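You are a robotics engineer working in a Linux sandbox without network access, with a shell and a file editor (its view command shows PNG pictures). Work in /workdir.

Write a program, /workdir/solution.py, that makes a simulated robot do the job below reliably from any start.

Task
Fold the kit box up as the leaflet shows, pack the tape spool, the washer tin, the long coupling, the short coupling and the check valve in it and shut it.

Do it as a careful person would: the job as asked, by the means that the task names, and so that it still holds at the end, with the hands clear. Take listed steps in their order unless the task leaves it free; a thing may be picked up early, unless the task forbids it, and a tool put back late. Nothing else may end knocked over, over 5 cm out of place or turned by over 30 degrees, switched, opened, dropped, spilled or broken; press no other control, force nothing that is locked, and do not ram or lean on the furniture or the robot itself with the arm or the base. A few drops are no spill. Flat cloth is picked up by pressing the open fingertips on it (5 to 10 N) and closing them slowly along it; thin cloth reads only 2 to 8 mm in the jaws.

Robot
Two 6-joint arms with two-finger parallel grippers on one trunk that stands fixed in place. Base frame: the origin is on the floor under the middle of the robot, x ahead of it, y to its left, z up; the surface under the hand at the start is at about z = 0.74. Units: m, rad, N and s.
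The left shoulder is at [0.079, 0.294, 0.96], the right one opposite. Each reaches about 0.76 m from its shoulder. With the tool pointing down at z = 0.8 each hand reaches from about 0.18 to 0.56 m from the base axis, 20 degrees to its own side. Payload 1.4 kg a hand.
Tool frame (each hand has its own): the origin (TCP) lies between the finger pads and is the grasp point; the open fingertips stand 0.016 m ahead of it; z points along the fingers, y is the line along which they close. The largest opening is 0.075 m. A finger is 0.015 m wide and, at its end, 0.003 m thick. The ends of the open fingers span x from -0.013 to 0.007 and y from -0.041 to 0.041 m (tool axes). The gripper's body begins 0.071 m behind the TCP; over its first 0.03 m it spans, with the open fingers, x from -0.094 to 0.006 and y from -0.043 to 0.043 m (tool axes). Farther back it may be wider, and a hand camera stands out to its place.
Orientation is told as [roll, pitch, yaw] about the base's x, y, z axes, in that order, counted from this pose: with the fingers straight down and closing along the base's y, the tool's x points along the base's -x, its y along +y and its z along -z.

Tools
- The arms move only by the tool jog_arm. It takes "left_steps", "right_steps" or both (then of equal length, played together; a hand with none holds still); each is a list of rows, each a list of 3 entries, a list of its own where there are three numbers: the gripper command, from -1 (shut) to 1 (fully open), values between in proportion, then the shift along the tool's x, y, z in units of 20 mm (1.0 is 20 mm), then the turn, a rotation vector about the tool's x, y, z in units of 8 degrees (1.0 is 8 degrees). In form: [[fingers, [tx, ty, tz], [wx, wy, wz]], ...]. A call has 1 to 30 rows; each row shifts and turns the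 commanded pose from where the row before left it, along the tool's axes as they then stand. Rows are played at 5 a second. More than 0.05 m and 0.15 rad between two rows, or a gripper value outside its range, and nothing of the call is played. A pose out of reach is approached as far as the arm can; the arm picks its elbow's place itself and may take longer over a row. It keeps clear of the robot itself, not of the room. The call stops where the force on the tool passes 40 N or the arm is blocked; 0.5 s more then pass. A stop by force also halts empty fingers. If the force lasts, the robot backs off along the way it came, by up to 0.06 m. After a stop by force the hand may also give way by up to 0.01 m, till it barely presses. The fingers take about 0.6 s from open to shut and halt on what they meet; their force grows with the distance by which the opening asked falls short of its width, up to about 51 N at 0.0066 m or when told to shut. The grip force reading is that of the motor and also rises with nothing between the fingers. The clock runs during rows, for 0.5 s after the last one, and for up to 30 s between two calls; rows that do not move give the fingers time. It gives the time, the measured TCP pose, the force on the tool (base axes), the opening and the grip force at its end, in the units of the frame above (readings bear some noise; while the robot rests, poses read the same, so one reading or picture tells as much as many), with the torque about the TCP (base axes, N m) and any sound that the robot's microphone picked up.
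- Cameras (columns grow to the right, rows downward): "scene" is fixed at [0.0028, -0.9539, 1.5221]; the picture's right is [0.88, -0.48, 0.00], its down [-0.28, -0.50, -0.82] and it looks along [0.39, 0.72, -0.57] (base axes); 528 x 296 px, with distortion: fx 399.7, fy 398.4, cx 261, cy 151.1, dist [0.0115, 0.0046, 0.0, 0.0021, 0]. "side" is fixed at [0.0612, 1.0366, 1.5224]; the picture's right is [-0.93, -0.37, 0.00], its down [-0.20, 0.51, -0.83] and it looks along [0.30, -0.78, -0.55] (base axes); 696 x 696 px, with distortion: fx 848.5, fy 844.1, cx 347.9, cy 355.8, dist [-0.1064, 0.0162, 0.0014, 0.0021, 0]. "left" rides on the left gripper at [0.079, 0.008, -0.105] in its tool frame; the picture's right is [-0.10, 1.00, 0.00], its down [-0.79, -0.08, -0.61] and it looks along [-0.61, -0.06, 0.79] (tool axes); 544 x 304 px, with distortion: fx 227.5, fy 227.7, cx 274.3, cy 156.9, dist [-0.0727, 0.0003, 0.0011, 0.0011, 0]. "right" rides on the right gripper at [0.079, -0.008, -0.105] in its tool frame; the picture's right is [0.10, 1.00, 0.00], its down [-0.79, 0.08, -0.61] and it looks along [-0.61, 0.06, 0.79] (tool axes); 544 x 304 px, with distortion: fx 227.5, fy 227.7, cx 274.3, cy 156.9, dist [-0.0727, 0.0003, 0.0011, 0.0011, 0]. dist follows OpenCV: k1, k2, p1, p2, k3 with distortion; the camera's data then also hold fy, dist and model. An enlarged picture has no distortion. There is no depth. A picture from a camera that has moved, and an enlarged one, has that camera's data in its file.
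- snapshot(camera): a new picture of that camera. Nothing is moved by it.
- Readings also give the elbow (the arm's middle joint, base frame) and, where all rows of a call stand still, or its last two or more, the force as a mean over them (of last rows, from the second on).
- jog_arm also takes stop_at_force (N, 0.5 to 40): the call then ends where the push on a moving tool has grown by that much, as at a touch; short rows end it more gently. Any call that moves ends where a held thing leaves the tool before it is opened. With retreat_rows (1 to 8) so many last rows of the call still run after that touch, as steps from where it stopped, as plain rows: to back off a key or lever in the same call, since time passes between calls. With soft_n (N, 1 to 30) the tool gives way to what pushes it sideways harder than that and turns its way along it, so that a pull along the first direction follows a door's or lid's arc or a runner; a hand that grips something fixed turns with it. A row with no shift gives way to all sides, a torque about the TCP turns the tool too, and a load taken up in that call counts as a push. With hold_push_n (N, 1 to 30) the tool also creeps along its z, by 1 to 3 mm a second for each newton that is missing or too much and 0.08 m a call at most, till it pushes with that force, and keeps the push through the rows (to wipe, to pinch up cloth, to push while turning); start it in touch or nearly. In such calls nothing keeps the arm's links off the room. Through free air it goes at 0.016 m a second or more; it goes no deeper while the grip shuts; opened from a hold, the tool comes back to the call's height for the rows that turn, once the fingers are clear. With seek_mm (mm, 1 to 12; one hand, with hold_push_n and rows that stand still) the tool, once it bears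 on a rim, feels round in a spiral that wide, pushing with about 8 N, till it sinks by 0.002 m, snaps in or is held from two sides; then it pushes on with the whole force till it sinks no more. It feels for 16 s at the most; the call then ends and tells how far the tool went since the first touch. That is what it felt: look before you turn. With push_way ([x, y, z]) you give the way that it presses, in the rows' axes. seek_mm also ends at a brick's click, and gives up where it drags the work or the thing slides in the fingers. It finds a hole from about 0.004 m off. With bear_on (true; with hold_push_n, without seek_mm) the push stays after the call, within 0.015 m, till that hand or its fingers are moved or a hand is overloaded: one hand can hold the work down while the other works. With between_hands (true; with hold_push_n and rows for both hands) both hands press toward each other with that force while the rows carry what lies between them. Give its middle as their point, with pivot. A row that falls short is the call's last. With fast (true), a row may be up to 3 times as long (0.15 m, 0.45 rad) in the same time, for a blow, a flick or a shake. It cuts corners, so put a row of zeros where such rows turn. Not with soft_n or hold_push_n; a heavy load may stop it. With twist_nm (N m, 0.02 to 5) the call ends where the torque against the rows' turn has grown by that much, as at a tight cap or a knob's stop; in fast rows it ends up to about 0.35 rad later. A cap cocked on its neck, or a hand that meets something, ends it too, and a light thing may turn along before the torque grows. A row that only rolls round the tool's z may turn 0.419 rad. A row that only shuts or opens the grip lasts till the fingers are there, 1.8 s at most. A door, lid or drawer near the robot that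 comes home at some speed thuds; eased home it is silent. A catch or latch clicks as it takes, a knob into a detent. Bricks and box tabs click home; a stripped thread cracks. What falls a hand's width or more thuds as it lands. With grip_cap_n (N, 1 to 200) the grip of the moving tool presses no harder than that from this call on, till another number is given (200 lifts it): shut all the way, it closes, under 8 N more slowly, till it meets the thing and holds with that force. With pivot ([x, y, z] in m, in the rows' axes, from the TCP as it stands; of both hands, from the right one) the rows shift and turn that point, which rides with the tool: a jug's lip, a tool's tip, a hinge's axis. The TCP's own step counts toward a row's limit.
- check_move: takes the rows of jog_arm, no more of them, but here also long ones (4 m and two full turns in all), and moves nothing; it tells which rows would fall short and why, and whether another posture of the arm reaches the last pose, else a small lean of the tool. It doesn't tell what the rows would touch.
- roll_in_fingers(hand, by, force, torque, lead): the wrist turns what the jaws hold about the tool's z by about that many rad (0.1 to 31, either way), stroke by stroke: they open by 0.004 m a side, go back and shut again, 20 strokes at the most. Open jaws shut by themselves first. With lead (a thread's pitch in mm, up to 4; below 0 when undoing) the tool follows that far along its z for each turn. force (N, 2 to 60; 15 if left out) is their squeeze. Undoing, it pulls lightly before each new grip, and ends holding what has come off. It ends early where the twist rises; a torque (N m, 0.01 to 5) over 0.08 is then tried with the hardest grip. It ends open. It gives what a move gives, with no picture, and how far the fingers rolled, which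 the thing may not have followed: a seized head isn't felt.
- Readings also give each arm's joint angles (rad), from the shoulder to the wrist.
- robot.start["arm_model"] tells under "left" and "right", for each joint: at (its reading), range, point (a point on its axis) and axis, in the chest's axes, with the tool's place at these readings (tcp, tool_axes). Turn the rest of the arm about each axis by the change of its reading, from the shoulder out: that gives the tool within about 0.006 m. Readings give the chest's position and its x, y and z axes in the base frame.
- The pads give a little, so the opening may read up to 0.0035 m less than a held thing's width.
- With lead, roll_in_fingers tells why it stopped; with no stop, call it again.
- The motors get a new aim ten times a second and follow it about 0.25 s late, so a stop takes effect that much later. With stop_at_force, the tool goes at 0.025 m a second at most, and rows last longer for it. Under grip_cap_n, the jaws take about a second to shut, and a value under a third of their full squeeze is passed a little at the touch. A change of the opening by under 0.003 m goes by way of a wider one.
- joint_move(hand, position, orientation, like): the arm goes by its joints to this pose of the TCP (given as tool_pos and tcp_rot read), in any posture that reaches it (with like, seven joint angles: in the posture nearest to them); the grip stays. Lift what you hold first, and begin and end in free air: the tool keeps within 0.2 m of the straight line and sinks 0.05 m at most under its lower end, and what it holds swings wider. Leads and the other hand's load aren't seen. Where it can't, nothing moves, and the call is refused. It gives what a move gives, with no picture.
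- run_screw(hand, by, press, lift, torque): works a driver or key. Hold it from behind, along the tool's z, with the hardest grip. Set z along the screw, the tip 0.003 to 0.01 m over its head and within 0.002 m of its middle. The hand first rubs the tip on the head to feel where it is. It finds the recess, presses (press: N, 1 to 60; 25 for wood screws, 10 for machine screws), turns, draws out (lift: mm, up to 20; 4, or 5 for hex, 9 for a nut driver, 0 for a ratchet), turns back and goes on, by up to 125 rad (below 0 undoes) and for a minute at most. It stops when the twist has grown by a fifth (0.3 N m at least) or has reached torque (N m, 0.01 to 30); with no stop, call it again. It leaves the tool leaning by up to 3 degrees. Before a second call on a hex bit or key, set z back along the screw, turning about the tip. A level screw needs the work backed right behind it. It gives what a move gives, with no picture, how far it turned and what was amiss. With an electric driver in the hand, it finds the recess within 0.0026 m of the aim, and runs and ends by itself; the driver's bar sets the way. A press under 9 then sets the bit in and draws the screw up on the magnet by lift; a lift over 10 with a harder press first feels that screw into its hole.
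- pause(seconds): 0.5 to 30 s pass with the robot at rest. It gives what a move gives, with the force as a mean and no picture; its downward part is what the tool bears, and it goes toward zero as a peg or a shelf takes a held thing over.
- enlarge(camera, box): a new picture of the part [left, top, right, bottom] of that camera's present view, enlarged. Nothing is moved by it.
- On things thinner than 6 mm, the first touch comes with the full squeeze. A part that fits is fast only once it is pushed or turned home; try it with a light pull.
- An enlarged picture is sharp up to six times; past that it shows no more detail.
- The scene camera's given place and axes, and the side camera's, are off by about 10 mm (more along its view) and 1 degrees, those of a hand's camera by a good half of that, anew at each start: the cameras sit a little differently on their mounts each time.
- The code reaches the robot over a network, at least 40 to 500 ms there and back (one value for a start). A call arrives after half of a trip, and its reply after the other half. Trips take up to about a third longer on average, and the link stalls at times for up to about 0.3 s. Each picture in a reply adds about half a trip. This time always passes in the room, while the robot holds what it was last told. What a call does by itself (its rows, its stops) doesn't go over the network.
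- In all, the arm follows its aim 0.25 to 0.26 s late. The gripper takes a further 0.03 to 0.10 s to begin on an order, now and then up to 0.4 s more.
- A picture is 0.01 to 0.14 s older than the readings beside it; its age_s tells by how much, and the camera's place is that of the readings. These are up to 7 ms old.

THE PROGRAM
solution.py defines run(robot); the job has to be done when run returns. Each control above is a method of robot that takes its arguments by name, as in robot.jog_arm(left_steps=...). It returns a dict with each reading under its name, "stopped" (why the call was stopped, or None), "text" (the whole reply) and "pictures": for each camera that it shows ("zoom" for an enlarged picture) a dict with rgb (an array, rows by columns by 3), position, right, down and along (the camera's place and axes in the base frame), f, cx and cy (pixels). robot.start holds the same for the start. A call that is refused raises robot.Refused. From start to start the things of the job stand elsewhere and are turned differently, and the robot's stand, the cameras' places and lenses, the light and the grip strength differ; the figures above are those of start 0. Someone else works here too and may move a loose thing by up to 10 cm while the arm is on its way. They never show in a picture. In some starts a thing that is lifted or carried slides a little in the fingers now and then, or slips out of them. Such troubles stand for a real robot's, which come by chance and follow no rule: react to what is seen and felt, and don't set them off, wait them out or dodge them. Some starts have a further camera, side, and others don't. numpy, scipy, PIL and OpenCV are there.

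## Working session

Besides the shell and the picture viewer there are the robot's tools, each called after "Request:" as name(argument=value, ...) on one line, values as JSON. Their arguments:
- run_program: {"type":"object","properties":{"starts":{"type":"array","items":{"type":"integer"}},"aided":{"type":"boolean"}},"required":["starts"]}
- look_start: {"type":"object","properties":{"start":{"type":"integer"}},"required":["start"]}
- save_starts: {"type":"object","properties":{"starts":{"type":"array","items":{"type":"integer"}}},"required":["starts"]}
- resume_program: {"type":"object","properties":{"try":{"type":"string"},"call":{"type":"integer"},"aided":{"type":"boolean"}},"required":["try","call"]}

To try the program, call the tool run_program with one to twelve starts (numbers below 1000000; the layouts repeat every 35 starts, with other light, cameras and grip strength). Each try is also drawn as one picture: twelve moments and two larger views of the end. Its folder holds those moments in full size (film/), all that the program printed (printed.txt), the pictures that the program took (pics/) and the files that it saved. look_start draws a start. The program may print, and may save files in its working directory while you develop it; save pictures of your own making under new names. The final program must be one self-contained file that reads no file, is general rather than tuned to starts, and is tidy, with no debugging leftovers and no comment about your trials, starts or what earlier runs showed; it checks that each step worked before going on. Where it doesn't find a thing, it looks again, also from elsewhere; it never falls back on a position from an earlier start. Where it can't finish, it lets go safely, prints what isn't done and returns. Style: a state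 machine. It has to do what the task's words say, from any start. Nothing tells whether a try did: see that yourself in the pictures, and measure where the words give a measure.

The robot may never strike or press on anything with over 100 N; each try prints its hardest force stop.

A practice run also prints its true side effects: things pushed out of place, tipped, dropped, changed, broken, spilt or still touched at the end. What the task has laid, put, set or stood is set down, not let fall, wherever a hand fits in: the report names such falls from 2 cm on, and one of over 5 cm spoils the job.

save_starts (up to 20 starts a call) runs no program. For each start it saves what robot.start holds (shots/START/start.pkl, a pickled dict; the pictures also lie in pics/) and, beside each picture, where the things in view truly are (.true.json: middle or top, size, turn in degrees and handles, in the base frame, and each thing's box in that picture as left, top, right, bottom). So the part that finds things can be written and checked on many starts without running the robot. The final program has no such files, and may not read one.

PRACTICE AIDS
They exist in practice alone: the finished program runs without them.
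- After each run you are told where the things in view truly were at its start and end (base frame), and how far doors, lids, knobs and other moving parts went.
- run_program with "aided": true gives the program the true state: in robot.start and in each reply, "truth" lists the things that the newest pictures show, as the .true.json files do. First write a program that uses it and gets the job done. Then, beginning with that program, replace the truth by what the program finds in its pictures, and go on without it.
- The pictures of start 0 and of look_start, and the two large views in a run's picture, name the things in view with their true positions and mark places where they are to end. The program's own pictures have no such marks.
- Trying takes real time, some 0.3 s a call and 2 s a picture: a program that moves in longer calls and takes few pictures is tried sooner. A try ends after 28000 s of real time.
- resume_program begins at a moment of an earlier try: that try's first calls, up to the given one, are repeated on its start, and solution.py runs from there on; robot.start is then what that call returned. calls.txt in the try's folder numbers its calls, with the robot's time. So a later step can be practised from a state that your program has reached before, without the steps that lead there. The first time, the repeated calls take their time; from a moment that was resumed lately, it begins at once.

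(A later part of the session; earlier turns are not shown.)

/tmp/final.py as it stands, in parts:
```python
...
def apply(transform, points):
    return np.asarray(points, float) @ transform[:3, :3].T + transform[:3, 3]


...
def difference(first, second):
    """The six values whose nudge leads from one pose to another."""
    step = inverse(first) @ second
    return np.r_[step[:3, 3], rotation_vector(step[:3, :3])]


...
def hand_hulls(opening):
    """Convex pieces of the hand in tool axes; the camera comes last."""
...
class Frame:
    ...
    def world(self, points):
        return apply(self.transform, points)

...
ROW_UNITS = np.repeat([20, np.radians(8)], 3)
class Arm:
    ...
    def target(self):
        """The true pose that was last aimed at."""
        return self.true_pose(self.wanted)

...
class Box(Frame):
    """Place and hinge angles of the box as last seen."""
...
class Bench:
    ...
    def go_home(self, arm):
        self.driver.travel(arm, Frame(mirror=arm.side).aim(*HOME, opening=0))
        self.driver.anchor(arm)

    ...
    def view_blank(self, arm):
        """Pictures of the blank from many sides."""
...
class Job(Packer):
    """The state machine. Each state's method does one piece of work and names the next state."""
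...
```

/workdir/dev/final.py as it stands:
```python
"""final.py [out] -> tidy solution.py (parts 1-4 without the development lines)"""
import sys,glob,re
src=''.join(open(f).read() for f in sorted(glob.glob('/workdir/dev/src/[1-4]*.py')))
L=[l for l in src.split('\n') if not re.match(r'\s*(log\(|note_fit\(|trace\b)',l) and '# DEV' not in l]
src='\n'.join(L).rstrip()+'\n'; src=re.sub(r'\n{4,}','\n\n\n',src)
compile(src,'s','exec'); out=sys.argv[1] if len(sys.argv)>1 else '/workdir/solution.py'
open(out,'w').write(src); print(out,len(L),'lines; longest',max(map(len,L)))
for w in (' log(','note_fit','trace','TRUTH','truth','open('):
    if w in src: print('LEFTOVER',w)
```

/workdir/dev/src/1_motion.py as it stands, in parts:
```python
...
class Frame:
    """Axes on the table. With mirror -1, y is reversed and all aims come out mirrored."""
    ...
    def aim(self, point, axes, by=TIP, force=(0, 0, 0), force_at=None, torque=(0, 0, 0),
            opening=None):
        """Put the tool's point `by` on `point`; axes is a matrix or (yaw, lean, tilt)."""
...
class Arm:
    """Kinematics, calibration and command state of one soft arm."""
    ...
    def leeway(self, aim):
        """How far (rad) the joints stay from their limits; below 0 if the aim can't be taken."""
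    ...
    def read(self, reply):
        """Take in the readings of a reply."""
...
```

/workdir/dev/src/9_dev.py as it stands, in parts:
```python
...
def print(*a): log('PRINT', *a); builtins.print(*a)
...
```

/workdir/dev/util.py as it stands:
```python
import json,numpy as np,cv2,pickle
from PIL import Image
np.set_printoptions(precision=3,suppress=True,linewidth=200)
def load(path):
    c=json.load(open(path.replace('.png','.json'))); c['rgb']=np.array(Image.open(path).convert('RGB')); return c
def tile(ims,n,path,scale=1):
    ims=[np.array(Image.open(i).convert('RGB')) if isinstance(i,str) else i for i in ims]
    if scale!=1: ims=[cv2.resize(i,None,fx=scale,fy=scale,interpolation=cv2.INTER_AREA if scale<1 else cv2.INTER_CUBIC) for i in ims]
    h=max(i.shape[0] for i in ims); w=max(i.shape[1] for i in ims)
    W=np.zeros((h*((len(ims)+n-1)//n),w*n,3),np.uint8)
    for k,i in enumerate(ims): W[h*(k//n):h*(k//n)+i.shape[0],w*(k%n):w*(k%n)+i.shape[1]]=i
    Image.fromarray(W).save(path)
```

```bash
cd /workdir && sed -n '62,$p' dev/src/1_motion.py
```

```text
def apply(transform, points):
    return np.asarray(points, float) @ transform[:3, :3].T + transform[:3, 3]


def about(point, axis, angle):
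    """A turn about the line through a point."""
    axes = spin(axis, angle)
    return pose(point - axes @ point, axes)


def nudge(six):
    """The transform of a shift (three values) and a rotation vector (three more)."""
    return pose(six[:3], rotation(six[3:]))


def difference(first, second):
    """The six values whose nudge leads from one pose to another."""
    step = inverse(first) @ second
    return np.r_[step[:3, 3], rotation_vector(step[:3, :3])]


def straight(first, second, stride, twist):
    """Poses after the first up to the second, at most stride mm and twist rad apart."""
    six = difference(first, second)
    count = int(np.ceil(max(np.linalg.norm(six[:3]) / stride, np.linalg.norm(six[3:]) / twist, 1)))
    return [first @ nudge(six * (i + 1) / count) for i in range(count)]


def from_base(position):
    return 1000 * np.asarray(position, float) - TABLE_HEIGHT * UP


def camera_pose(raw):
    axes = np.transpose([raw["right"], raw["down"], raw["along"]])
    return pose(from_base(raw["position"]), rotation(rotation_vector(axes)))


# ---------------------------------------------------------------- the hand

TOOL_DOWN = np.diag([-1.0, 1.0, -1.0])
TIP = (-1.5, 0, 16)
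FULL_OPENING = 75.0
FULL_GRIP = 200
TRUNK_FRONT = 178
TRUNK = np.array(list(itertools.product((0, 168), (-350, 350), (60, 160))), float)


def attitude(yaw, lean=0, tilt=0):
    """Tool axes. Lean moves the wrist toward the camera's side, tilt toward the tool's +y."""
    return spin(UP, yaw) @ TOOL_DOWN @ spin((1, 0, 0), tilt) @ spin((0, -1, 0), lean)


def hand_hulls(opening):
    """Convex pieces of the hand in tool axes; the camera comes last."""
    sections = [(-9, 3, 16), (-24, 7, -8), (-55, 17, -42), (-94, 23, -62), (-94, 23, -75)]
    hulls = [[(x, side * (opening / 2 + y), z) for back, thickness, z in pair
              for x in (back, 6) for y in (0, thickness)]
             for side in (1, -1) for pair in zip(sections, sections[1:])]
    for block in (((-84, 6), (-50, 50), (-90, -71)), ((-73, -15), (-29, 29), (-195, -90)),
                  ((-15, 79), (-8, 8), (-133, -112)), ((69, 102), (-20, 20), (-130, -97))):
        hulls.append(list(itertools.product(*block)))
    return [np.array(hull, float) for hull in hulls]


def clear_of_trunk(tool):
    """The pose, shifted ahead as far as it takes to keep the hand off the robot's trunk."""
    nearest = apply(tool, np.vstack(hand_hulls(40)))[:, 0].min()
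    return pose((max(0, TRUNK_FRONT + 4 - nearest), 0, 0)) @ tool


class Aim:
    """A wanted tool pose, the wrench to exert there, and the opening (None keeps it)."""

    def __init__(self, tool, wrench=np.zeros(6), opening=None):
        self.tool, self.wrench, self.opening = tool, wrench, opening


class Frame:
    """Axes on the table. With mirror -1, y is reversed and all aims come out mirrored."""

    def __init__(self, x=0.0, y=0.0, yaw=0.0, mirror=1):
        self.x, self.y, self.yaw, self.mirror = x, y, yaw, mirror

    @property
    def transform(self):
        return pose((self.x, self.y, 0), spin(UP, self.yaw) * (1, self.mirror, 1))

    def world(self, points):
        return apply(self.transform, points)

    def local(self, points):
        return apply(inverse(self.transform), points)

    def aim(self, point, axes, by=TIP, force=(0, 0, 0), force_at=None, torque=(0, 0, 0),
            opening=None):
        """Put the tool's point `by` on `point`; axes is a matrix or (yaw, lean, tilt)."""
        own, flip = self.transform[:3, :3], np.array([1, self.mirror, 1])
        axes = own @ (attitude(*axes) if np.ndim(axes) == 1 else axes) * flip
        force = own @ force
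        lever = axes @ (flip * (by if force_at is None else force_at)) / 1000
        wrench = np.r_[force, np.cross(lever, force) + self.mirror * own @ torque]
        return Aim(pose(self.world(point) - axes @ (flip * by), axes), wrench, opening)


# ---------------------------------------------------------------- the arms

JOINTS = [0, 1, 3, 4, 5, 6]
STIFFNESS = np.array([80.0, 80, 80, 10, 10, 10])                # N m per rad
FRICTION_LAG = np.array([6, 6.5, 6.5, 21, 18, 16]) / 1000       # rad
LOADED_LAG = np.array([0, 2.1, 2.3, 3, 3, 0]) / 1000            # rad per N m borne
DROOP = np.array([0, -0.42, 0, -3, 0, 0]) / 1000                # rad per N m of weight
FLEX = np.array([0, 0.5, 1, 6, 9, 0]) / 1000                    # the same, unseen by the motors
BACKLASH = np.array([2, 1.5, 0.5, 1.5, 3, 2]) / 1000            # rad
ROW_UNITS = np.repeat([20, np.radians(8)], 3)


class Arm:
    """Kinematics, calibration and command state of one soft arm."""

    def __init__(self, name, start):
        model = start["arm_model"][name]
        chest = from_base(start["chest position"]).round()
        self.name = name
        self.side = 1 if name == "left" else -1
        self.zero = np.array(model["at"])[JOINTS]
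        self.limits = np.array(model["range"])[JOINTS]
        self.points = 1000 * np.array(model["point"])[JOINTS] + chest
        self.axes = np.array(model["axis"])[JOINTS]
        self.axes /= np.linalg.norm(self.axes, axis=1)[:, None]
        self.tool_at_zero = pose(1000 * np.array(model["tcp"]) + chest,
                                 rotation(rotation_vector(np.transpose(model["tool_axes"]))))
        self.offsets = np.zeros(6)          # true minus read joint angles
        self.footing = np.eye(4)            # true place of the whole arm
        self.heading = np.zeros(6)          # the way that each joint last turned
        self.longest_lead = np.array([0.116, 0.35])     # of the command over the tool, m and rad
        self.adrift = False                 # after a stop, the command is known only roughly
        self.read(start)
        self.stated_mount = inverse(self.reported) @ camera_pose(start["pictures"][name])
        self.mount = self.stated_mount      # of the camera on the hand
        self.tint = None                    # of that camera, learnt from its first picture
        self.opening = self.gap
        self.resume()

    def forward(self, joints):
        """Tool pose, Jacobian (m and rad) and joint points."""
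        turned, shifted, axes, points = np.eye(3), np.zeros(3), [], []
        for axis, point, angle in zip(self.axes, self.points, joints - self.zero):
            axes.append(turned @ axis)
            points.append(turned @ point + shifted)
            turned = turned @ rotation(axis * angle)
            shifted = points[-1] - turned @ point
        tool = pose(shifted, turned) @ self.tool_at_zero
        axes, points = np.array(axes), np.array(points)
        return tool, np.vstack([np.cross(axes, tool[:3, 3] - points).T / 1000, axes.T]), points

    def solve(self, tool, joints=None):
        """Joint angles nearest to a tool pose, and whether they reach it."""
        if joints is None:
            wrist = apply(tool, (-44, 0, -190)) - self.points[0]
            azimuth = np.arctan2(wrist[1], wrist[0])
            yaw = np.arctan2(-tool[1, 0] - tool[0, 1], tool[1, 1] - tool[0, 0])
            roll = np.radians(wrap(np.degrees(yaw - azimuth)))
            joints = np.array([-self.side * azimuth, 0.6, 1.6, 0.8, 1.57, self.side * roll])
        for _ in range(25):
            reached, jacobian, _ = self.forward(joints)
            miss = np.r_[(tool - reached)[:3, 3] / 1000,
                         rotation_vector(tool[:3, :3] @ reached[:3, :3].T)]
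            if np.abs(miss).max() < 1e-6:
                break
            step = np.linalg.solve(jacobian.T @ jacobian + 1e-5 * np.eye(6), jacobian.T @ miss)
            joints = np.clip(joints + step / max(1, np.abs(step).max() / 0.3), *self.limits.T)
        return joints, np.abs(miss).max() < 2e-3

    def leeway(self, aim):
        """How far (rad) the joints stay from their limits; below 0 if the aim can't be taken."""
        joints, reached = self.readings_for(aim.tool)
        hand = apply(aim.tool, np.vstack(hand_hulls(aim.opening or 0)))
        if not reached or hand[hand[:, 2] < 200, 0].min(initial=np.inf) < TRUNK_FRONT:
            return -1
        return min((joints - self.limits[:, 0] - (0, 0, 0.3, 0, 0, 0)).min(),
                   (self.limits[:, 1] - joints).min())

    def weight(self, joints):
        """Torque of gravity on each joint."""
        tool, jacobian, points = self.forward(joints)
        masses = [0, 1.4, 1.0, 0.45, 0.4, 0.7]
        centres = np.vstack([(points[:4] + points[1:5]) / 2, points[5], apply(tool, (-40, 0, -95))])
        moments = [masses[i:] @ (centres[i:] - points[i]) for i in range(6)]
        return (jacobian[3:].T * np.cross(moments, -0.00981 * UP)).sum(axis=1)

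    def misreading(self, joints):
        return self.offsets + FLEX * self.weight(joints)

    def true_pose(self, joints):
        """Where the tool truly is when the motors read these angles."""
        return self.footing @ self.forward(joints + self.misreading(joints))[0]

    def readings_for(self, tool, near=None):
        """The readings at which the tool truly has a pose, and whether it can."""
        tool = inverse(self.footing) @ tool
        near = self.solve(tool)[0] if near is None else near
        misreading = self.misreading(near)
        joints, reached = self.solve(tool, near + misreading)
        return joints - misreading, reached

    def read(self, reply):
        """Take in the readings of a reply."""
        turned = Rotation.from_euler("xyz", reply[self.name + "_tcp_rot"]).as_matrix()
        self.joints = np.array(reply[self.name + "_joint angles"])[JOINTS]
        self.report(pose(from_base(reply[self.name + "_tool_pos"]), turned @ TOOL_DOWN))
        self.gap = 1000 * reply[self.name + "_opening"]
        self.squeeze = reply[self.name + "_gripper_force"]
        self.load = np.array(reply[self.name + "_force"])

    def report(self, reported):
        """Work out the true tool pose from the one that the motors report."""
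        self.reported = reported
        self.joints = self.solve(reported, self.joints)[0] - BACKLASH * self.heading
        self.tool = self.true_pose(self.joints)

    def resume(self):
        """Go on from the measured pose, as the controller does after a stop."""
        self.command = self.reported
        self.relax()

    def relax(self):
        """Want nothing more than to stay where the arm has got to."""
        self.wanted, self.wrench, self.trim = self.joints, np.zeros(6), np.zeros(6)

    @property
    def target(self):
        """The true pose that was last aimed at."""
        return self.true_pose(self.wanted)

    def lead(self, joints, wrench):
        """How far the command must lead the joints to beat friction and exert a wrench."""
        jacobian, weight = self.forward(joints)[1], self.weight(joints)
        torque = jacobian.T @ wrench
        give = np.linalg.norm((jacobian @ (torque / STIFFNESS)).reshape(2, 3), axis=1)
        torque /= max(1, *give / self.longest_lead)
        lag = FRICTION_LAG + LOADED_LAG * np.abs(weight - torque)
        return (lag + BACKLASH) * self.heading + self.trim + DROOP * weight + torque / STIFFNESS

    def steer(self, way, least):
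        """Note which joints are to turn by more than `least`, and which way."""
        heading = np.where(np.abs(way) > least, np.sign(way), self.heading)
        self.trim, self.heading = self.trim * (heading == self.heading), heading

    def plan(self, aims, stride, twist):
        """Commands (pose, opening), one a row, that take the tool through the aims."""
        rows, command = [], self.command
        for aim in aims:
            path = straight(self.target, aim.tool, stride, twist)
            if aim.opening is not None:
                self.opening = aim.opening
            for tool, wrench in zip(path, np.linspace(self.wrench, aim.wrench, len(path) + 1)[1:]):
                joints, reached = self.readings_for(tool, self.wanted)
                if not reached:
                    raise Setback(f"the {self.name} hand can't reach {tool[:3, 3].round()}")
                self.steer(joints - self.wanted, 3e-4)
                stops = [(joints, wrench)] if rows else [(self.wanted, self.wrench), (joints, wrench)]
                for self.wanted, self.wrench in stops:
                    ahead = self.forward(np.clip(self.wanted + self.lead(self.wanted, self.wrench),
                                                 *(self.limits + (0.025, -0.025)).T))[0]
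                    rows += [(step, self.opening) for step in straight(command, ahead, 45, 0.14)]
                    command = ahead
        return rows + rows[-1:]


class Driver:
    """Plays planned moves on the robot and keeps both arms' readings current."""

    def __init__(self, robot, obstacles):
        self.robot = robot
        self.obstacles = obstacles          # gives points on all that stands on the table
        self.arms = [Arm(name, robot.start) for name in ("left", "right")]
        self.clicks = 0

    def other(self, arm):
        return self.arms[arm is self.arms[0]]

    def call(self, control, **arguments):
        try:
            reply = getattr(self.robot, control)(**arguments)
        except self.robot.Refused as refusal:
            raise Setback(f"{control} was refused: {refusal}") from None
        self.clicks += sum(line.count("click") for line in reply["text"].split("\n")
                           if "heard" in line)
        return reply

    def move(self, ways, stride=20, twist=None, grip=None, carrying=False):
        """Take each arm through its list of aims; stride and twist are per row."""
        twist = twist or min(0.1, stride / 125)
        before = {arm: dict(vars(arm)) for arm in ways}
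        try:
            plans = {arm: arm.plan(aims, stride, twist) for arm, aims in ways.items()}
        except Setback:
            for arm in ways:
                vars(arm).update(before[arm])
            raise
        stops = 0
        while any(plans.values()):
            count = min(30, max(map(len, plans.values())))
            row = self.play(plans, count, grip)
            if row is None:
                plans = {arm: rows[count:] or rows[:0] for arm, rows in plans.items()}
                continue
            stops += 1
            if carrying or stops > 3:
                for arm in self.arms:
                    arm.resume()
                raise Setback("a move was stopped")
            plans = self.rejoin(plans, row)

    def play(self, plans, count, grip):
        """Play the first rows of the plans; returns the row of a stop, or None.

        The rows are rounded here, so that the command is tracked just as the controller sums it.
        """
        arguments = {} if grip is None else {"grip_cap_n": grip}
        commands = {arm: [arm.command] for arm in plans}
        for arm, rows in plans.items():
            steps = []
            for command, opening in (rows + (rows[-1:] or [(arm.command, arm.opening)]) * count)[:count]:
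                six = (difference(commands[arm][-1], command) / ROW_UNITS).round(2)
                commands[arm].append(commands[arm][-1] @ nudge(six * ROW_UNITS))
                steps.append([float(np.clip(2 * opening / FULL_OPENING - 1, -1, 1)),
                              *six.reshape(2, 3).tolist()])
            arguments[arm.name + "_steps"] = steps
        reply = self.call("jog_arm", **arguments)
        for arm in self.arms:
            arm.read(reply)
        if reply["stopped"]:
            stop = re.search(r"stopped in row (\d+)", reply["text"])
            for arm in self.arms:
                arm.adrift = True
            for arm in plans:
                arm.command = commands[arm][-1]
                if "blocked" in reply["stopped"]:
                    arm.longest_lead = 0.98 * arm.longest_lead
            return int(stop[1]) if stop else count
        short = re.search(r"out of reach.*?row (\d+)", reply["text"])
        for arm in plans:
            arm.command = commands[arm][int(short[1]) if short else -1]
            arm.adrift |= bool(short)
        if short:
            raise Setback("a move fell short")
        return None

    def anchor(self, arm):
        """In free air, give the controller an uncertain command anew, as an absolute pose."""
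        if not arm.adrift:
            return
        arm.adrift = False
        reply = self.call(
            "joint_move", hand=arm.name, like=np.insert(arm.joints, 2, 0).tolist(),
            position=((arm.command[:3, 3] + TABLE_HEIGHT * UP) / 1000).tolist(),
            orientation=Rotation.from_matrix(arm.command[:3, :3] @ TOOL_DOWN).as_euler("xyz").tolist())
        arm.read(reply)

    def rejoin(self, plans, row):
        """A stop slackens both arms: plans that lead back to their commands and go on."""
        rests, joins = {}, {}
        for arm in self.arms:
            rows = plans.get(arm) or [(arm.command, arm.opening)]
            rests[arm] = rows[min(row, len(rows) - 1):]
            arm.command = arm.reported
            joins[arm] = straight(arm.command, rests[arm][0][0], 30, 0.1)
        count = max(map(len, joins.values()))
        return {arm: [(command, rests[arm][0][1]) for command in
                      [arm.command] * (count - len(joins[arm])) + joins[arm]] + rests[arm]
                for arm in self.arms}

    def go(self, arm, *aims, **manner):
        self.move({arm: aims}, **manner)

    def settle(self, arm):
        """In free air, adjust the command until the fingertips are where they were sent."""
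        for attempt in range(7):
            if np.linalg.norm(apply(arm.tool, TIP) - apply(arm.target, TIP)) < 1.8 + 0.3 * attempt:
                return
            miss = arm.wanted - arm.joints
            miss *= np.abs(miss) > np.array([2, 2, 2, 4, 5, 10]) / 1000
            reversing = miss * arm.heading < 0      # these would overshoot, so they start gently
            arm.steer(miss, 0)
            arm.trim = arm.trim + np.where(reversing, -0.005 * arm.heading, np.clip(0.8 * miss, -0.012, 0.012))
            self.go(arm, Aim(arm.target))

    def lifts(self, tools, opening):
        """How far to raise each pose of a path so that it clears all obstacles in one arch."""
        points, corners, lifts = self.obstacles(), np.vstack(hand_hulls(opening)), []
        for hand in (apply(tool, corners) for tool in tools):
            beside = cdist(hand[:, :2], points[:, :2]) < 48
            lifts.append((points[:, 2] + 22 - hand[:, 2:])[beside].max(initial=0))
        return np.minimum(np.maximum.accumulate(lifts), np.maximum.accumulate(lifts[::-1])[::-1])

    def travel(self, arm, aim):
        """Swing through free air by way of the joints, no lower than the lower end."""
        last, reached = arm.readings_for(aim.tool)
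        if not reached:
            raise Setback(f"the {arm.name} hand can't reach {aim.tool[:3, 3].round()}")
        swing = last - arm.wanted
        if np.abs(swing).max() < 0.01 and aim.opening == arm.opening:
            return
        rows = max(np.abs(swing).max() / 0.09, np.linalg.norm((aim.tool - arm.target)[:3, 3]) / 28)
        tools = np.array([clear_of_trunk(arm.true_pose(arm.wanted + swing * (1 - np.cos(phase)) / 2))
                          for phase in np.linspace(0, np.pi, int(rows) + 3)[1:-1]])
        tools[:, 2, 3] = tools[:, 2, 3].clip(min(arm.target[2, 3], aim.tool[2, 3]))
        tools[:, 2, 3] += self.lifts(tools, arm.opening if aim.opening is None else aim.opening)
        self.move({arm: [Aim(tool, opening=aim.opening) for tool in tools] + [aim]}, 45, 0.14, FULL_GRIP)

    def photograph(self, arm):
        """A picture from the arm's hand camera."""
        raw = self.call("snapshot", camera=arm.name)["pictures"][arm.name]
        arm.report(camera_pose(raw) @ inverse(arm.stated_mount))
        other = self.other(arm)
        links = other.forward(other.joints)[2]
        cube = np.array(list(itertools.product((-38, 38), repeat=3)))
        blockers = ([apply(arm.tool, hull) for hull in hand_hulls(arm.gap)[:-3]]
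                    + [apply(other.tool, hull) for hull in hand_hulls(other.gap)]
                    + [np.vstack([links[i] + cube, links[i + 1] + cube]) for i in (2, 3, 4)]
                    + [TRUNK])
        picture = Picture(raw, arm.tool @ arm.mount, blockers, arm.tint)
        arm.tint = picture.tint
        return picture
```

```bash
cd /workdir && tail -5 runs/084_start30/calls.txt | cut -c1-600; ls runs/084_start30/pics | tr '\n' ' '; python - <<'E'
import cv2, numpy as np
ims=[cv2.resize(cv2.imread(f'runs/084_start{s}/pics/000_scene.png'),None,fx=1.3,fy=1.3) for s in (23,27,29,30)]
cv2.imwrite('/tmp/o.png',np.vstack([np.hstack(ims[:2]),np.hstack(ims[2:])]))
E
```

```text
76 158.4 s jog_arm
77 159.8 s jog_arm
78 162.3 s jog_arm
79 163.3 s joint_move
80 165.0 s jog_arm
000_left.json 000_left.png 000_right.json 000_right.png 000_scene.json 000_scene.png 000_side.json 000_side.png 005_left.json 005_left.png 008_left.json 008_left.png 010_left.json 010_left.png 013_left.json 013_left.png 016_left.json 016_left.png 018_left.json 018_left.png 021_left.json 021_left.png 024_left.json 024_left.png 039_left.json 039_left.png 042_left.json 042_left.png 044_left.json 044_left.png 047_left.json 047_left.png 050_left.json 050_left.png 052_left.json 052_left.png 055_left.json 055_left.png 057_left.json 057_left.png 072_left.json 072_left.png 075_left.json 075_left.png 077_left.json 077_left.png 080_left.json 080_left.png 082_left.json 082_left.png 085_left.json 085_left.png 087_left.json 087_left.png 090_left.json 090_left.png 
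```

View /tmp/o.png

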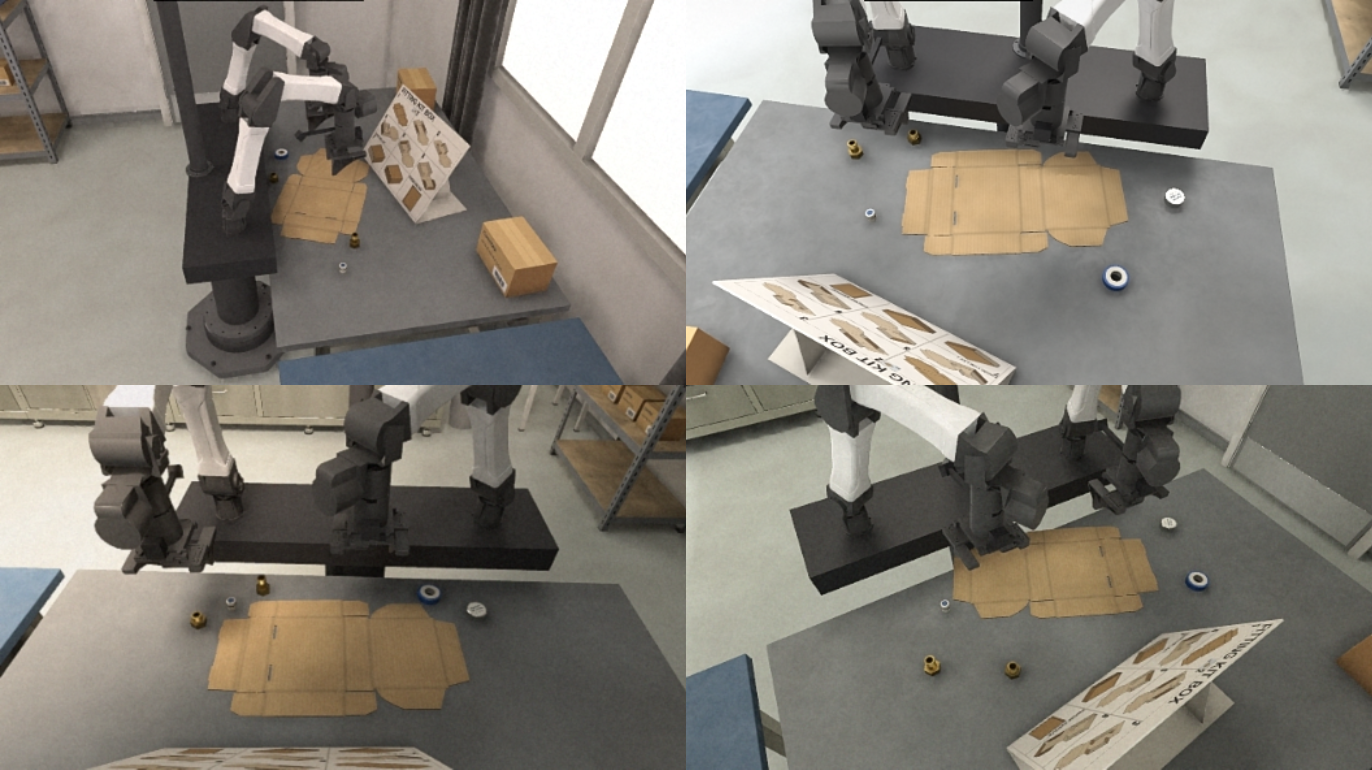

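```bash
cd /workdir && cat dev/dry.py; cat > dev/e52.py <<'E'
exec(open('/workdir/dev/off.py').read())
st=pickle.load(open('shots/0/start.pkl','rb'))
arm=Arm('left',st); print(arm.limits.round(2).tolist()); print(arm.points.round())
for y in (0,54,120,170,213,250,294,333,380,430,494):
    row=[]
    for x in (170,185,200,215,230,250,270):
        place=np.array([x,y]); outward=np.degrees(np.arctan2(*(place-arm.points[0,:2])[::-1])); best=None
        for lean in (14,5,-5,-14,-22,-30,-36,-42,-48,-54,-60):
            ok=[(round(arm.leeway(Frame().aim((x,y,3),(yaw,lean),opening=60)),2),yaw) for yaw in range(-120,121,15)]
            if max(ok)[0]>0.05: best=(lean,max(ok)[1],max(ok)[0]); break
        row.append(f'{str(best):20s}')
    print(y,*row)
E
python dev/e52.py
```

```text
"""kinematic dry run: python dev/dry.py start edge [verbose]"""
import sys; sys.path.insert(0,'/workdir/dev')
exec(open('/workdir/dev/off.py').read())
import hand as H
from scipy.spatial import ConvexHull
Job.step=_step
def truth_of(s):
    tr={}
    for f in glob.glob(f'/workdir/shots/{s}/pics/*.true.json'):
        j=json.load(open(f))
        for t in (j if isinstance(j,list) else j['things']): tr[t['name']]=t
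    return tr
class Fake:
    class Refused(Exception): pass
PATH={}; WORST={}; ROWS={}; CUR=[None]
_lead=Arm.lead
def lead(s,j,w): PATH.setdefault(s,[]).append((s.true_pose(j),s.opening,j)); return _lead(s,j,w)
Arm.lead=lead
def who():
    n=[f.name for f in traceback.extract_stack() if f.name not in ('who','note','play','move','mv','go','settle','__enter__','__exit__')]
    return n[-2]+'>'+n[-1]
def note(kind,v,extra=''):
    k=(CUR[0],who(),kind)
    if k not in WORST or v<WORST[k][0]: WORST[k]=(round(v),extra)
def m(T): T=T.copy(); T[:3,3]/=1000; return T
_move=Driver.move
def mv(s,ways,*a,**k):
    PATH.clear(); _move(s,ways,*a,**k)
    P={arm:PATH.get(arm) or [(arm.target,arm.opening,arm.wanted)] for arm in s.arms}
    free=who().endswith('travel')
    for i in range(max(map(len,P.values()))):
        (A,wa,ja),(B,wb,jb)=[P[arm][min(i,len(P[arm])-1)] for arm in s.arms]
        if np.linalg.norm((A-B)[:3,3])<420:
            g=H.gap(m(A),round(wa/10)*10,m(B),round(wb/10)*10)
            if g[0]<14: note('hands',g[0],g[1:])
        for arm,T,w,j in zip(s.arms,(A,B),(wa,wb),(ja,jb)):
            if arm not in ways: continue
            hs=hand_hulls(w); c=apply(T,np.vstack(hs))
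            x=c[c[:,2]<200,0].min(initial=999)
            if x<176: note('trunk',x)
            z=apply(T,np.vstack(hs[-4:]))[:,2].min()
            if z<6: note('table',z)
            l=min((j-arm.limits[:,0]).min(),(arm.limits[:,1]-j).min())
            if l<0.04: note('limit',l*1000,(arm.name,j.round(2)))
            if c[:,0].max()>590 and CUR[0] not in('CLEAR','PACK'): note('far',-c[:,0].max())
            if free and JOB.box is not None and c[:,2].min()<230:
                e=carry(JOB.box.panel_poses()[EDGE_PANELS],EDGE_POINTS)
                d=H.cloud(round(w/10)*10)[2].query(apply(inverse(T),e)/1000,distance_upper_bound=.03)[0].min()*1000
                if d<14: note('box',d,(arm.name,T[:3,3].round()))
                for p in JOB.parts:
                    if p.place is not None:
                        d=H.cloud(round(w/10)*10)[2].query(apply(inverse(T),[(*p.place,p.height)])/1000,distance_upper_bound=.05)[0].min()*1000
                        if d<20: note('part',d,p.name)
Driver.move=mv
def play(s,plans,count,grip):
    ROWS[CUR[0]]=ROWS.get(CUR[0],0)+count*.2+.9
    for arm,rows in plans.items():
        last=arm.command
        for c,o in rows[:count]:
            six=difference(last,c); last=c
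            assert np.linalg.norm(six[:3])<49.9 and np.linalg.norm(six[3:])<.1499
        arm.command=last; arm.joints=arm.wanted; arm.tool=arm.target; arm.reported=arm.forward(arm.joints)[0]
        w=who(); arm.squeeze=10
        arm.gap=max(arm.opening,45 if w.endswith('>crease') else 30 if 'pick' in w or 'transfer' in w else 8.5 if 'raise_lid' in w or CUR[0]=='CREASE_BACK' and 'bring' not in w else 2.2 if 'ear' in w or 'by_wall' in w else 0)
        if 'pick' in w and 'valve' in JOB.cur.name: arm.gap=19
    s.clicks=2
Driver.play=play
class DryJob(Job):
    def survey(s):
        s.box=None
        for arm in s.driver.arms: s.go_home(arm)
        for arm in s.driver.arms:
            list(s.view_table(arm)); s.box=true_box(TR); n=len(list(s.view_blank(arm))); s.go_home(arm)
            if n<9: print('views',n)
        s.rear,s.front=s.driver.arms[::s.box.mirror]; s.table_edge=EDGE
        for p in s.parts: p.sure=True; p.place=1000*np.array(TR[p.name]['centre'][:2])
        if os.environ.get('TIN'): s.parts[1].place=np.array(eval(os.environ['TIN']),float)
    def measure(s,*a,**k):
        if CUR[0]=='CREASE_SIDES': pass
        return True
    def glance(s,arm): pass
    def shows_inside(s,*a): return True
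    def see_close(s,arm,part): s.cur=part; return True
    def pull_closer(s,arm,part): super().pull_closer(arm,part); print('pulled',part.name,part.place)
    def step(s,state):
        CUR[0]=state.name
        try: return getattr(s,'on_'+state.name.lower())()
        except Setback as e: print('SETBACK',state.name,e,[f.name+':'+str(f.lineno) for f in traceback.extract_tb(e.__traceback__)][1:5]); return State.DONE
Driver.photograph=lambda s,arm:None
def log(*a): pass
class Patch:
    in_view=False
    def __init__(s,*a): pass
for spec in sys.argv[1:]:
    S,EDGE=map(int,spec.split(':')); TR=truth_of(S); WORST.clear(); ROWS.clear()
    r=Fake(); r.start=pickle.load(open(f'/workdir/shots/{S}/start.pkl','rb')); t=time.time()
    print('=====',spec); JOB=DryJob(r); JOB.work()
    for k,v in WORST.items(): print('  ',*k,*v)
    print('  sim s',round(sum(ROWS.values())),{k[:9]:round(v) for k,v in ROWS.items()} if spec==sys.argv[1] else '','real',round(time.time()-t))
[[-2.58, 3.02], [-1.54, 2.06], [0.03, 3.05], [-1.54, 1.54], [0.03, 3.11], [-2.06, 2.06]]
[[ 60. 300. 179.]
 [ 79. 294. 220.]
 [153. 268. 472.]
 [391. 187. 452.]
 [429. 174. 378.]
 [392. 186. 342.]]
0 None                 (-42, 0, 0.36)       (-36, 15, 0.64)      (-30, 0, 0.49)       (-5, -75, 0.77)      (14, -105, 1.03)     (14, -105, 1.09)    
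54 None                 (-42, 0, 0.45)       (-36, 15, 0.69)      (-30, 0, 0.57)       (-5, -75, 0.89)      (14, -105, 0.83)     (14, -105, 0.89)    
120 None                 (-42, 0, 0.52)       (-36, 15, 0.71)      (-30, 0, 0.64)       (-5, -75, 0.86)      (14, -105, 0.62)     (14, -105, 0.69)    
170 None                 (-42, 0, 0.55)       (-36, 15, 0.71)      (-30, 0, 0.68)       (-5, -75, 0.69)      (14, -105, 0.5)      (14, -105, 0.58)    
213 None                 (-42, 0, 0.58)       (-36, 15, 0.7)       (-30, 0, 0.7)        (-5, -75, 0.56)      (14, -105, 0.43)     (14, 60, 0.51)      
250 None                 (-42, 0, 0.59)       (-36, 15, 0.69)      (-30, -60, 0.78)     (-5, -75, 0.47)      (14, -105, 0.4)      (14, 75, 0.47)      
294 None                 (-42, 0, 0.59)       (-36, 15, 0.66)      (-30, -60, 0.73)     (-5, -75, 0.39)      (14, 90, 0.37)       (14, 90, 0.45)      
333 None                 (-42, 0, 0.59)       (-36, -15, 0.68)     (-30, 60, 0.8)       (-5, 75, 0.44)       (14, 105, 0.38)      (14, 90, 0.45)      
380 None                 (-42, 0, 0.58)       (-36, -15, 0.7)      (-30, 60, 0.72)      (-5, 75, 0.54)       (14, 105, 0.42)      (14, 105, 0.5)      
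430 None                 (-42, 0, 0.55)       (-36, -15, 0.71)     (-30, 0, 0.68)       (-5, 75, 0.69)       (14, 105, 0.5)       (14, 105, 0.58)     
494 None                 (-42, 0, 0.5)        (-36, -15, 0.71)     (-30, 0, 0.63)       (-5, 75, 0.91)       (14, 105, 0.66)      (14, 105, 0.73)     
```

```bash
cd /workdir && python dev/final.py /tmp/f.py >/dev/null && sed '/^def run(robot):/,$d' /tmp/f.py > solution.py && cat >> solution.py <<'E'
def run(robot):
    job = Job(robot); d = job.driver; arm = d.arms[0]
    for y in (0, 200, 300, 400, 450):
      for axes in [(0,0),(0,-20),(0,-30),(0,-38),(45,-30),(-45,-30),(45,-38),(-45,-38),(90,0),(-90,0)]:
        if y in (0,400,450) and axes not in [(0,0),(0,-38)]: continue
        xs = np.arange(285, 135, -5); cur = arm.reported; rows = []
        for x in xs:
            T = Frame().aim((x, y, 5), axes).tool
            rows.append([0.6, *(difference(cur, T) / ROW_UNITS).reshape(2, 3).tolist()]); cur = T
        t = robot.check_move(left_steps=rows)["text"]
        m = re.search(r"rows? (\d+)", t)
        x = xs[int(m[1]) - 1] if m else 0
        h = apply(Frame().aim((x, y, 5), axes).tool, np.vstack(hand_hulls(60)))
        print(y, axes, x, h[h[:,2]>30][h[h[:,2]>30,0].argmin()].round(), t[:230].replace("\n", "|") if axes in [(0,0),(0,-38)] and y in (0,200) else '')
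    call = d.call
    def c(control, **k):
        r = call(control, **k)
        if "reach" in r["text"]: print([l for l in r["text"].split("\n") if "reach" in l], arm.target.round(2).tolist(), arm.wanted.round(2))
        return r
    d.call = c
    d.photograph = lambda arm: None
    for a in d.arms: job.go_home(a)
    job.box = Box(343, 144, -24, -1)
    print(job.box.world((0,60,0)))
    try:
        for i, _ in enumerate(job.view_blank(arm)): print(i, arm.tool[:3,3].round(), arm.joints.round(2))
    except Setback as e: print(e)
E
```

```text
(no output)
```

Request:
run_program(starts=[30], aided=true)

```text
start 30: the program ran to its end; ended at 47 s after 37 calls; force stops 0; side effects: none; picture: runs/085_start30/film.png
truly, at the start (base frame, m): kit box middle [0.343, 0.144, 0.741], turned 156.0 degrees; tape spool middle [0.522, 0.373, 0.748], turned 112.0 degrees; kit box inside top [0.343, 0.143, 0.743], turned 156.0 degrees; washer tin middle [0.34, 0.44, 0.75], turned -33.0 degrees; long coupling middle [0.425, -0.278, 0.761], turned -56.0 degrees; short coupling middle [0.513, -0.133, 0.754], turned 49.0 degrees; check valve middle [0.296, -0.195, 0.752], turned 110.0 degrees; kit box left lid wing middle [0.358, -0.084, 0.741], turned to 0.0 degrees (shut 90.0, open 0.0); kit box front wall middle [0.385, 0.238, 0.741], turned to -0.0 degrees (shut 90.0, open 0.0); kit box wall top middle [0.397, 0.264, 0.741], turned to -0.0 degrees (shut 90.0, open 0.0); kit box lid middle [0.262, -0.037, 0.741], turned to -0.0 degrees (shut 90.0, open 0.0); kit box lid flap middle [0.224, -0.122, 0.741], turned to 0.0 degrees (shut 90.0, open 0.0); kit box right front ear middle [0.278, 0.286, 0.741], turned to -0.0 degrees (shut 90.0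, open 0.0); kit box right side middle [0.236, 0.192, 0.741], turned to -0.0 degrees (shut 90.0, open 0.0); kit box inner wall middle [0.409, 0.29, 0.741], turned to -0.0 degrees (shut 90.0, open 0.0); kit box left back ear middle [0.409, 0.004, 0.741], turned to 0.0 degrees (shut 90.0, open 0.0)
truly, at the end (base frame, m): kit box middle [0.343, 0.144, 0.741], turned 156.0 degrees; tape spool middle [0.522, 0.373, 0.748], turned 112.0 degrees; kit box inside top [0.343, 0.143, 0.743], turned 156.0 degrees; washer tin middle [0.34, 0.44, 0.75], turned -33.0 degrees; long coupling middle [0.425, -0.278, 0.761], turned -56.0 degrees; short coupling middle [0.513, -0.133, 0.754], turned 49.0 degrees; check valve middle [0.296, -0.195, 0.752], turned 110.0 degrees; kit box right side middle [0.236, 0.192, 0.741], turned to -0.0 degrees (shut 90.0, open 0.0); kit box back wall middle [0.302, 0.051, 0.741], turned to -0.0 degrees (shut 90.0, open 0.0); kit box right back ear middle [0.195, 0.099, 0.741], turned to 0.0 degrees (shut 90.0, open 0.0); kit box front wall middle [0.385, 0.238, 0.741], turned to -0.0 degrees (shut 90.0, open 0.0); kit box right front ear middle [0.278, 0.286, 0.741], turned to -0.0 degrees (shut 90.0, open 0.0); kit box lid flap middle [0.224, -0.122, 0.741], turned to 0.0 degrees (shut 90.0, open 0.0); kit box wall top middle [0.397, 0.264, 0.741], turned to -0.0 degrees (shut 90.0, open 0.0); kit box left side middle [0.45, 0.097, 0.741], turned to -0.0 degrees (shut 90.0, open 0.0); kit box left lid wing middle [0.358, -0.084, 0.741], turned to 0.0 degrees (shut 90.0, open 0.0)
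truly, parts that move: kit box left lid wing turns from 90 (shut) to 0 (open) degrees: 0 at the start, 0 to 0 on the way, 0 at the end; kit box front wall turns from 90 (shut) to 0 (open) degrees: -0 at the start, -0 to -0 on the way, -0 at the end; kit box wall top turns from 90 (shut) to 0 (open) degrees: -0 at the start, -0 to -0 on the way, -0 at the end; kit box lid turns from 90 (shut) to 0 (open) degrees: -0 at the start, -0 to -0 on the way, -0 at the end; kit box lid flap turns from 90 (shut) to 0 (open) degrees: 0 at the start, 0 to 0 on the way, 0 at the end; kit box right front ear turns from 90 (shut) to 0 (open) degrees: -0 at the start, -0 to -0 on the way, -0 at the end; kit box right side turns from 90 (shut) to 0 (open) degrees: -0 at the start, -0 to -0 on the way, -0 at the end; kit box inner wall turns from 90 (shut) to 0 (open) degrees: -0 at the start, -0 to -0 on the way, -0 at the end
0 (0, 0) 285 [182. -20. 151.] left hand would fall short: row 1, 2, 3, 4, 5, 6, 7, 8, 9, 10, 11, 12, 13, 14, 15, 16, 17, 18, 19, 20, 21, 22, 23, 24, 25, 26, 27, 28, 29, 30 (row 1: the arm would meet the other arm; short by 0.065 m and 0.0 rad; no clear posture
0 (0, -38) 205 [193. -20. 158.] left hand would fall short: row 17, 18, 19, 20, 21, 22, 23, 24, 25, 26, 27, 28, 29, 30 (row 17: the arm would meet the other arm; short by 0.006 m and 0.0 rad; no clear posture reaches the last pose from here; it does with the too
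200 (0, 0) 185 [ 82. 180. 151.] left hand would fall short: row 21, 22, 23, 24, 25, 26, 27, 28, 29, 30 (row 21: the arm would meet the robot's body; short by 0.008 m and 0.0 rad; no clear posture reaches the last pose from here)
200 (0, -20) 150 [ 91. 180. 147.] 
200 (0, -30) 140 [107. 180. 155.] 
200 (0, -38) 0 [-12. 180. 158.] every row is in reach
200 (45, -30) 185 [147. 191. 155.] 
200 (-45, -30) 185 [147. 209. 155.] 
200 (45, -38) 180 [157. 206. 158.] 
200 (-45, -38) 180 [157. 194. 158.] 
200 (90, 0) 220 [167. 292.  83.] 
200 (-90, 0) 220 [167. 108.  83.] 
300 (0, 0) 200 [ 96. 280. 151.] 
300 (0, -20) 150 [ 91. 280. 147.] 
300 (0, -30) 140 [107. 280. 155.] 
300 (0, -38) 0 [-12. 280. 158.] 
300 (45, -30) 185 [147. 291. 155.] 
300 (-45, -30) 185 [147. 309. 155.] 
300 (45, -38) 180 [157. 306. 158.] 
300 (-45, -38) 180 [157. 294. 158.] 
300 (90, 0) 220 [167. 392.  83.] 
300 (-90, 0) 220 [167. 208.  83.] 
400 (0, 0) 175 [ 72. 380. 151.] 
400 (0, -38) 0 [-12. 380. 158.] 
450 (0, 0) 165 [ 62. 430. 151.] 
450 (0, -38) 0 [-12. 430. 158.] 
[318.59580142  89.18727254   0.        ]
0 [249.  75. 192.] [ 0.77 -0.06  2.06  0.96  1.66  1.56]
1 [326. 112. 155.] [0.64 0.65 1.36 1.41 1.79 0.69]
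2 [295.  90. 153.] [0.65 0.34 1.76 1.03 1.58 0.65]
3 [276. 190. 173.] [0.11 0.01 2.17 0.9  1.05 0.12]
4 [229. 178. 163.] [ 0.59 -0.45  2.49  0.68  1.49 -0.17]
5 [339. 212. 165.] [ 0.2   0.11  1.99  1.03  1.14 -1.54]
6 [254. 125. 171.] [ 1.01 -0.05  2.19  0.81  1.86 -0.59]
7 [284. 146. 257.] [ 0.67  0.16  1.58  1.4   1.58 -0.38]
```

Request:
save_starts(starts=[20,21,22,23,24,25,26,27,28,29,30,31])

```text
shots/20: start.pkl, pics/000_scene.true.json, pics/000_right.true.json, pics/000_left.true.json, pics/000_side.true.json
shots/21: start.pkl, pics/000_scene.true.json, pics/000_right.true.json, pics/000_left.true.json, pics/000_side.true.json
shots/22: start.pkl, pics/000_scene.true.json, pics/000_right.true.json, pics/000_left.true.json, pics/000_side.true.json
shots/23: start.pkl, pics/000_scene.true.json, pics/000_right.true.json, pics/000_left.true.json, pics/000_side.true.json
shots/24: start.pkl, pics/000_scene.true.json, pics/000_right.true.json, pics/000_left.true.json, pics/000_side.true.json
shots/25: start.pkl, pics/000_scene.true.json, pics/000_right.true.json, pics/000_left.true.json, pics/000_side.true.json
shots/26: start.pkl, pics/000_scene.true.json, pics/000_right.true.json, pics/000_left.true.json, pics/000_side.true.json
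shots/27: start.pkl, pics/000_scene.true.json, pics/000_right.true.json, pics/000_left.true.json, pics/000_side.true.json
shots/28: start.pkl, pics/000_scene.true.json, pics/000_right.true.json, pics/000_left.true.json, pics/000_side.true.json
shots/29: start.pkl, pics/000_scene.true.json, pics/000_right.true.json, pics/000_left.true.json, pics/000_side.true.json
shots/30: start.pkl, pics/000_scene.true.json, pics/000_right.true.json, pics/000_left.true.json, pics/000_side.true.json
shots/31: start.pkl, pics/000_scene.true.json, pics/000_right.true.json, pics/000_left.true.json, pics/000_side.true.json
```

```bash
cd /workdir && cp dev/final_v1.py solution.py && cat > dev/e53.py <<'E'
import json, cv2, numpy as np, itertools
ims=[]
for s in (29,27,30,23):
    j=json.load(open(f'runs/084_start{s}/pics/000_scene.json')); im=cv2.imread(f'runs/084_start{s}/pics/000_scene.png')
    im=cv2.resize(np.uint8(255*(im/255.)**.6),None,fx=3,fy=3,interpolation=cv2.INTER_CUBIC)
    R=np.array([j['right'],j['down'],j['along']]); p=np.array(j['position'])
    def pr(q):
        c=R@(np.array(q)/1000+(0,0,.74)-p); K=np.array([[j['f'],0,j['cx']],[0,j.get('fy',j['f']),j['cy']],[0,0,1]])
        return tuple(np.int32(cv2.projectPoints(c[None],np.zeros(3),np.zeros(3),K,np.array(j['dist'],float))[0].ravel()*3+1))
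    for z,c in ((60,(0,0,255)),(120,(0,255,0)),(160,(255,0,0))):
        for y in range(-400,401,50): cv2.circle(im,pr((168,y,z)),2,c,-1)
    for y in (-300,300): cv2.circle(im,pr((79,y,220)),4,(0,255,255),-1)
    c=pr((168,0,100)); x0=np.clip(c[0]-450,0,im.shape[1]-900); y0=np.clip(c[1]-250,0,im.shape[0]-450)
    ims.append(im[y0:y0+450,x0:x0+900])
cv2.imwrite('/tmp/o.png',np.vstack([np.hstack(ims[:2]),np.hstack(ims[2:])]))
E
python dev/e53.py
```

```text
(no output)
```

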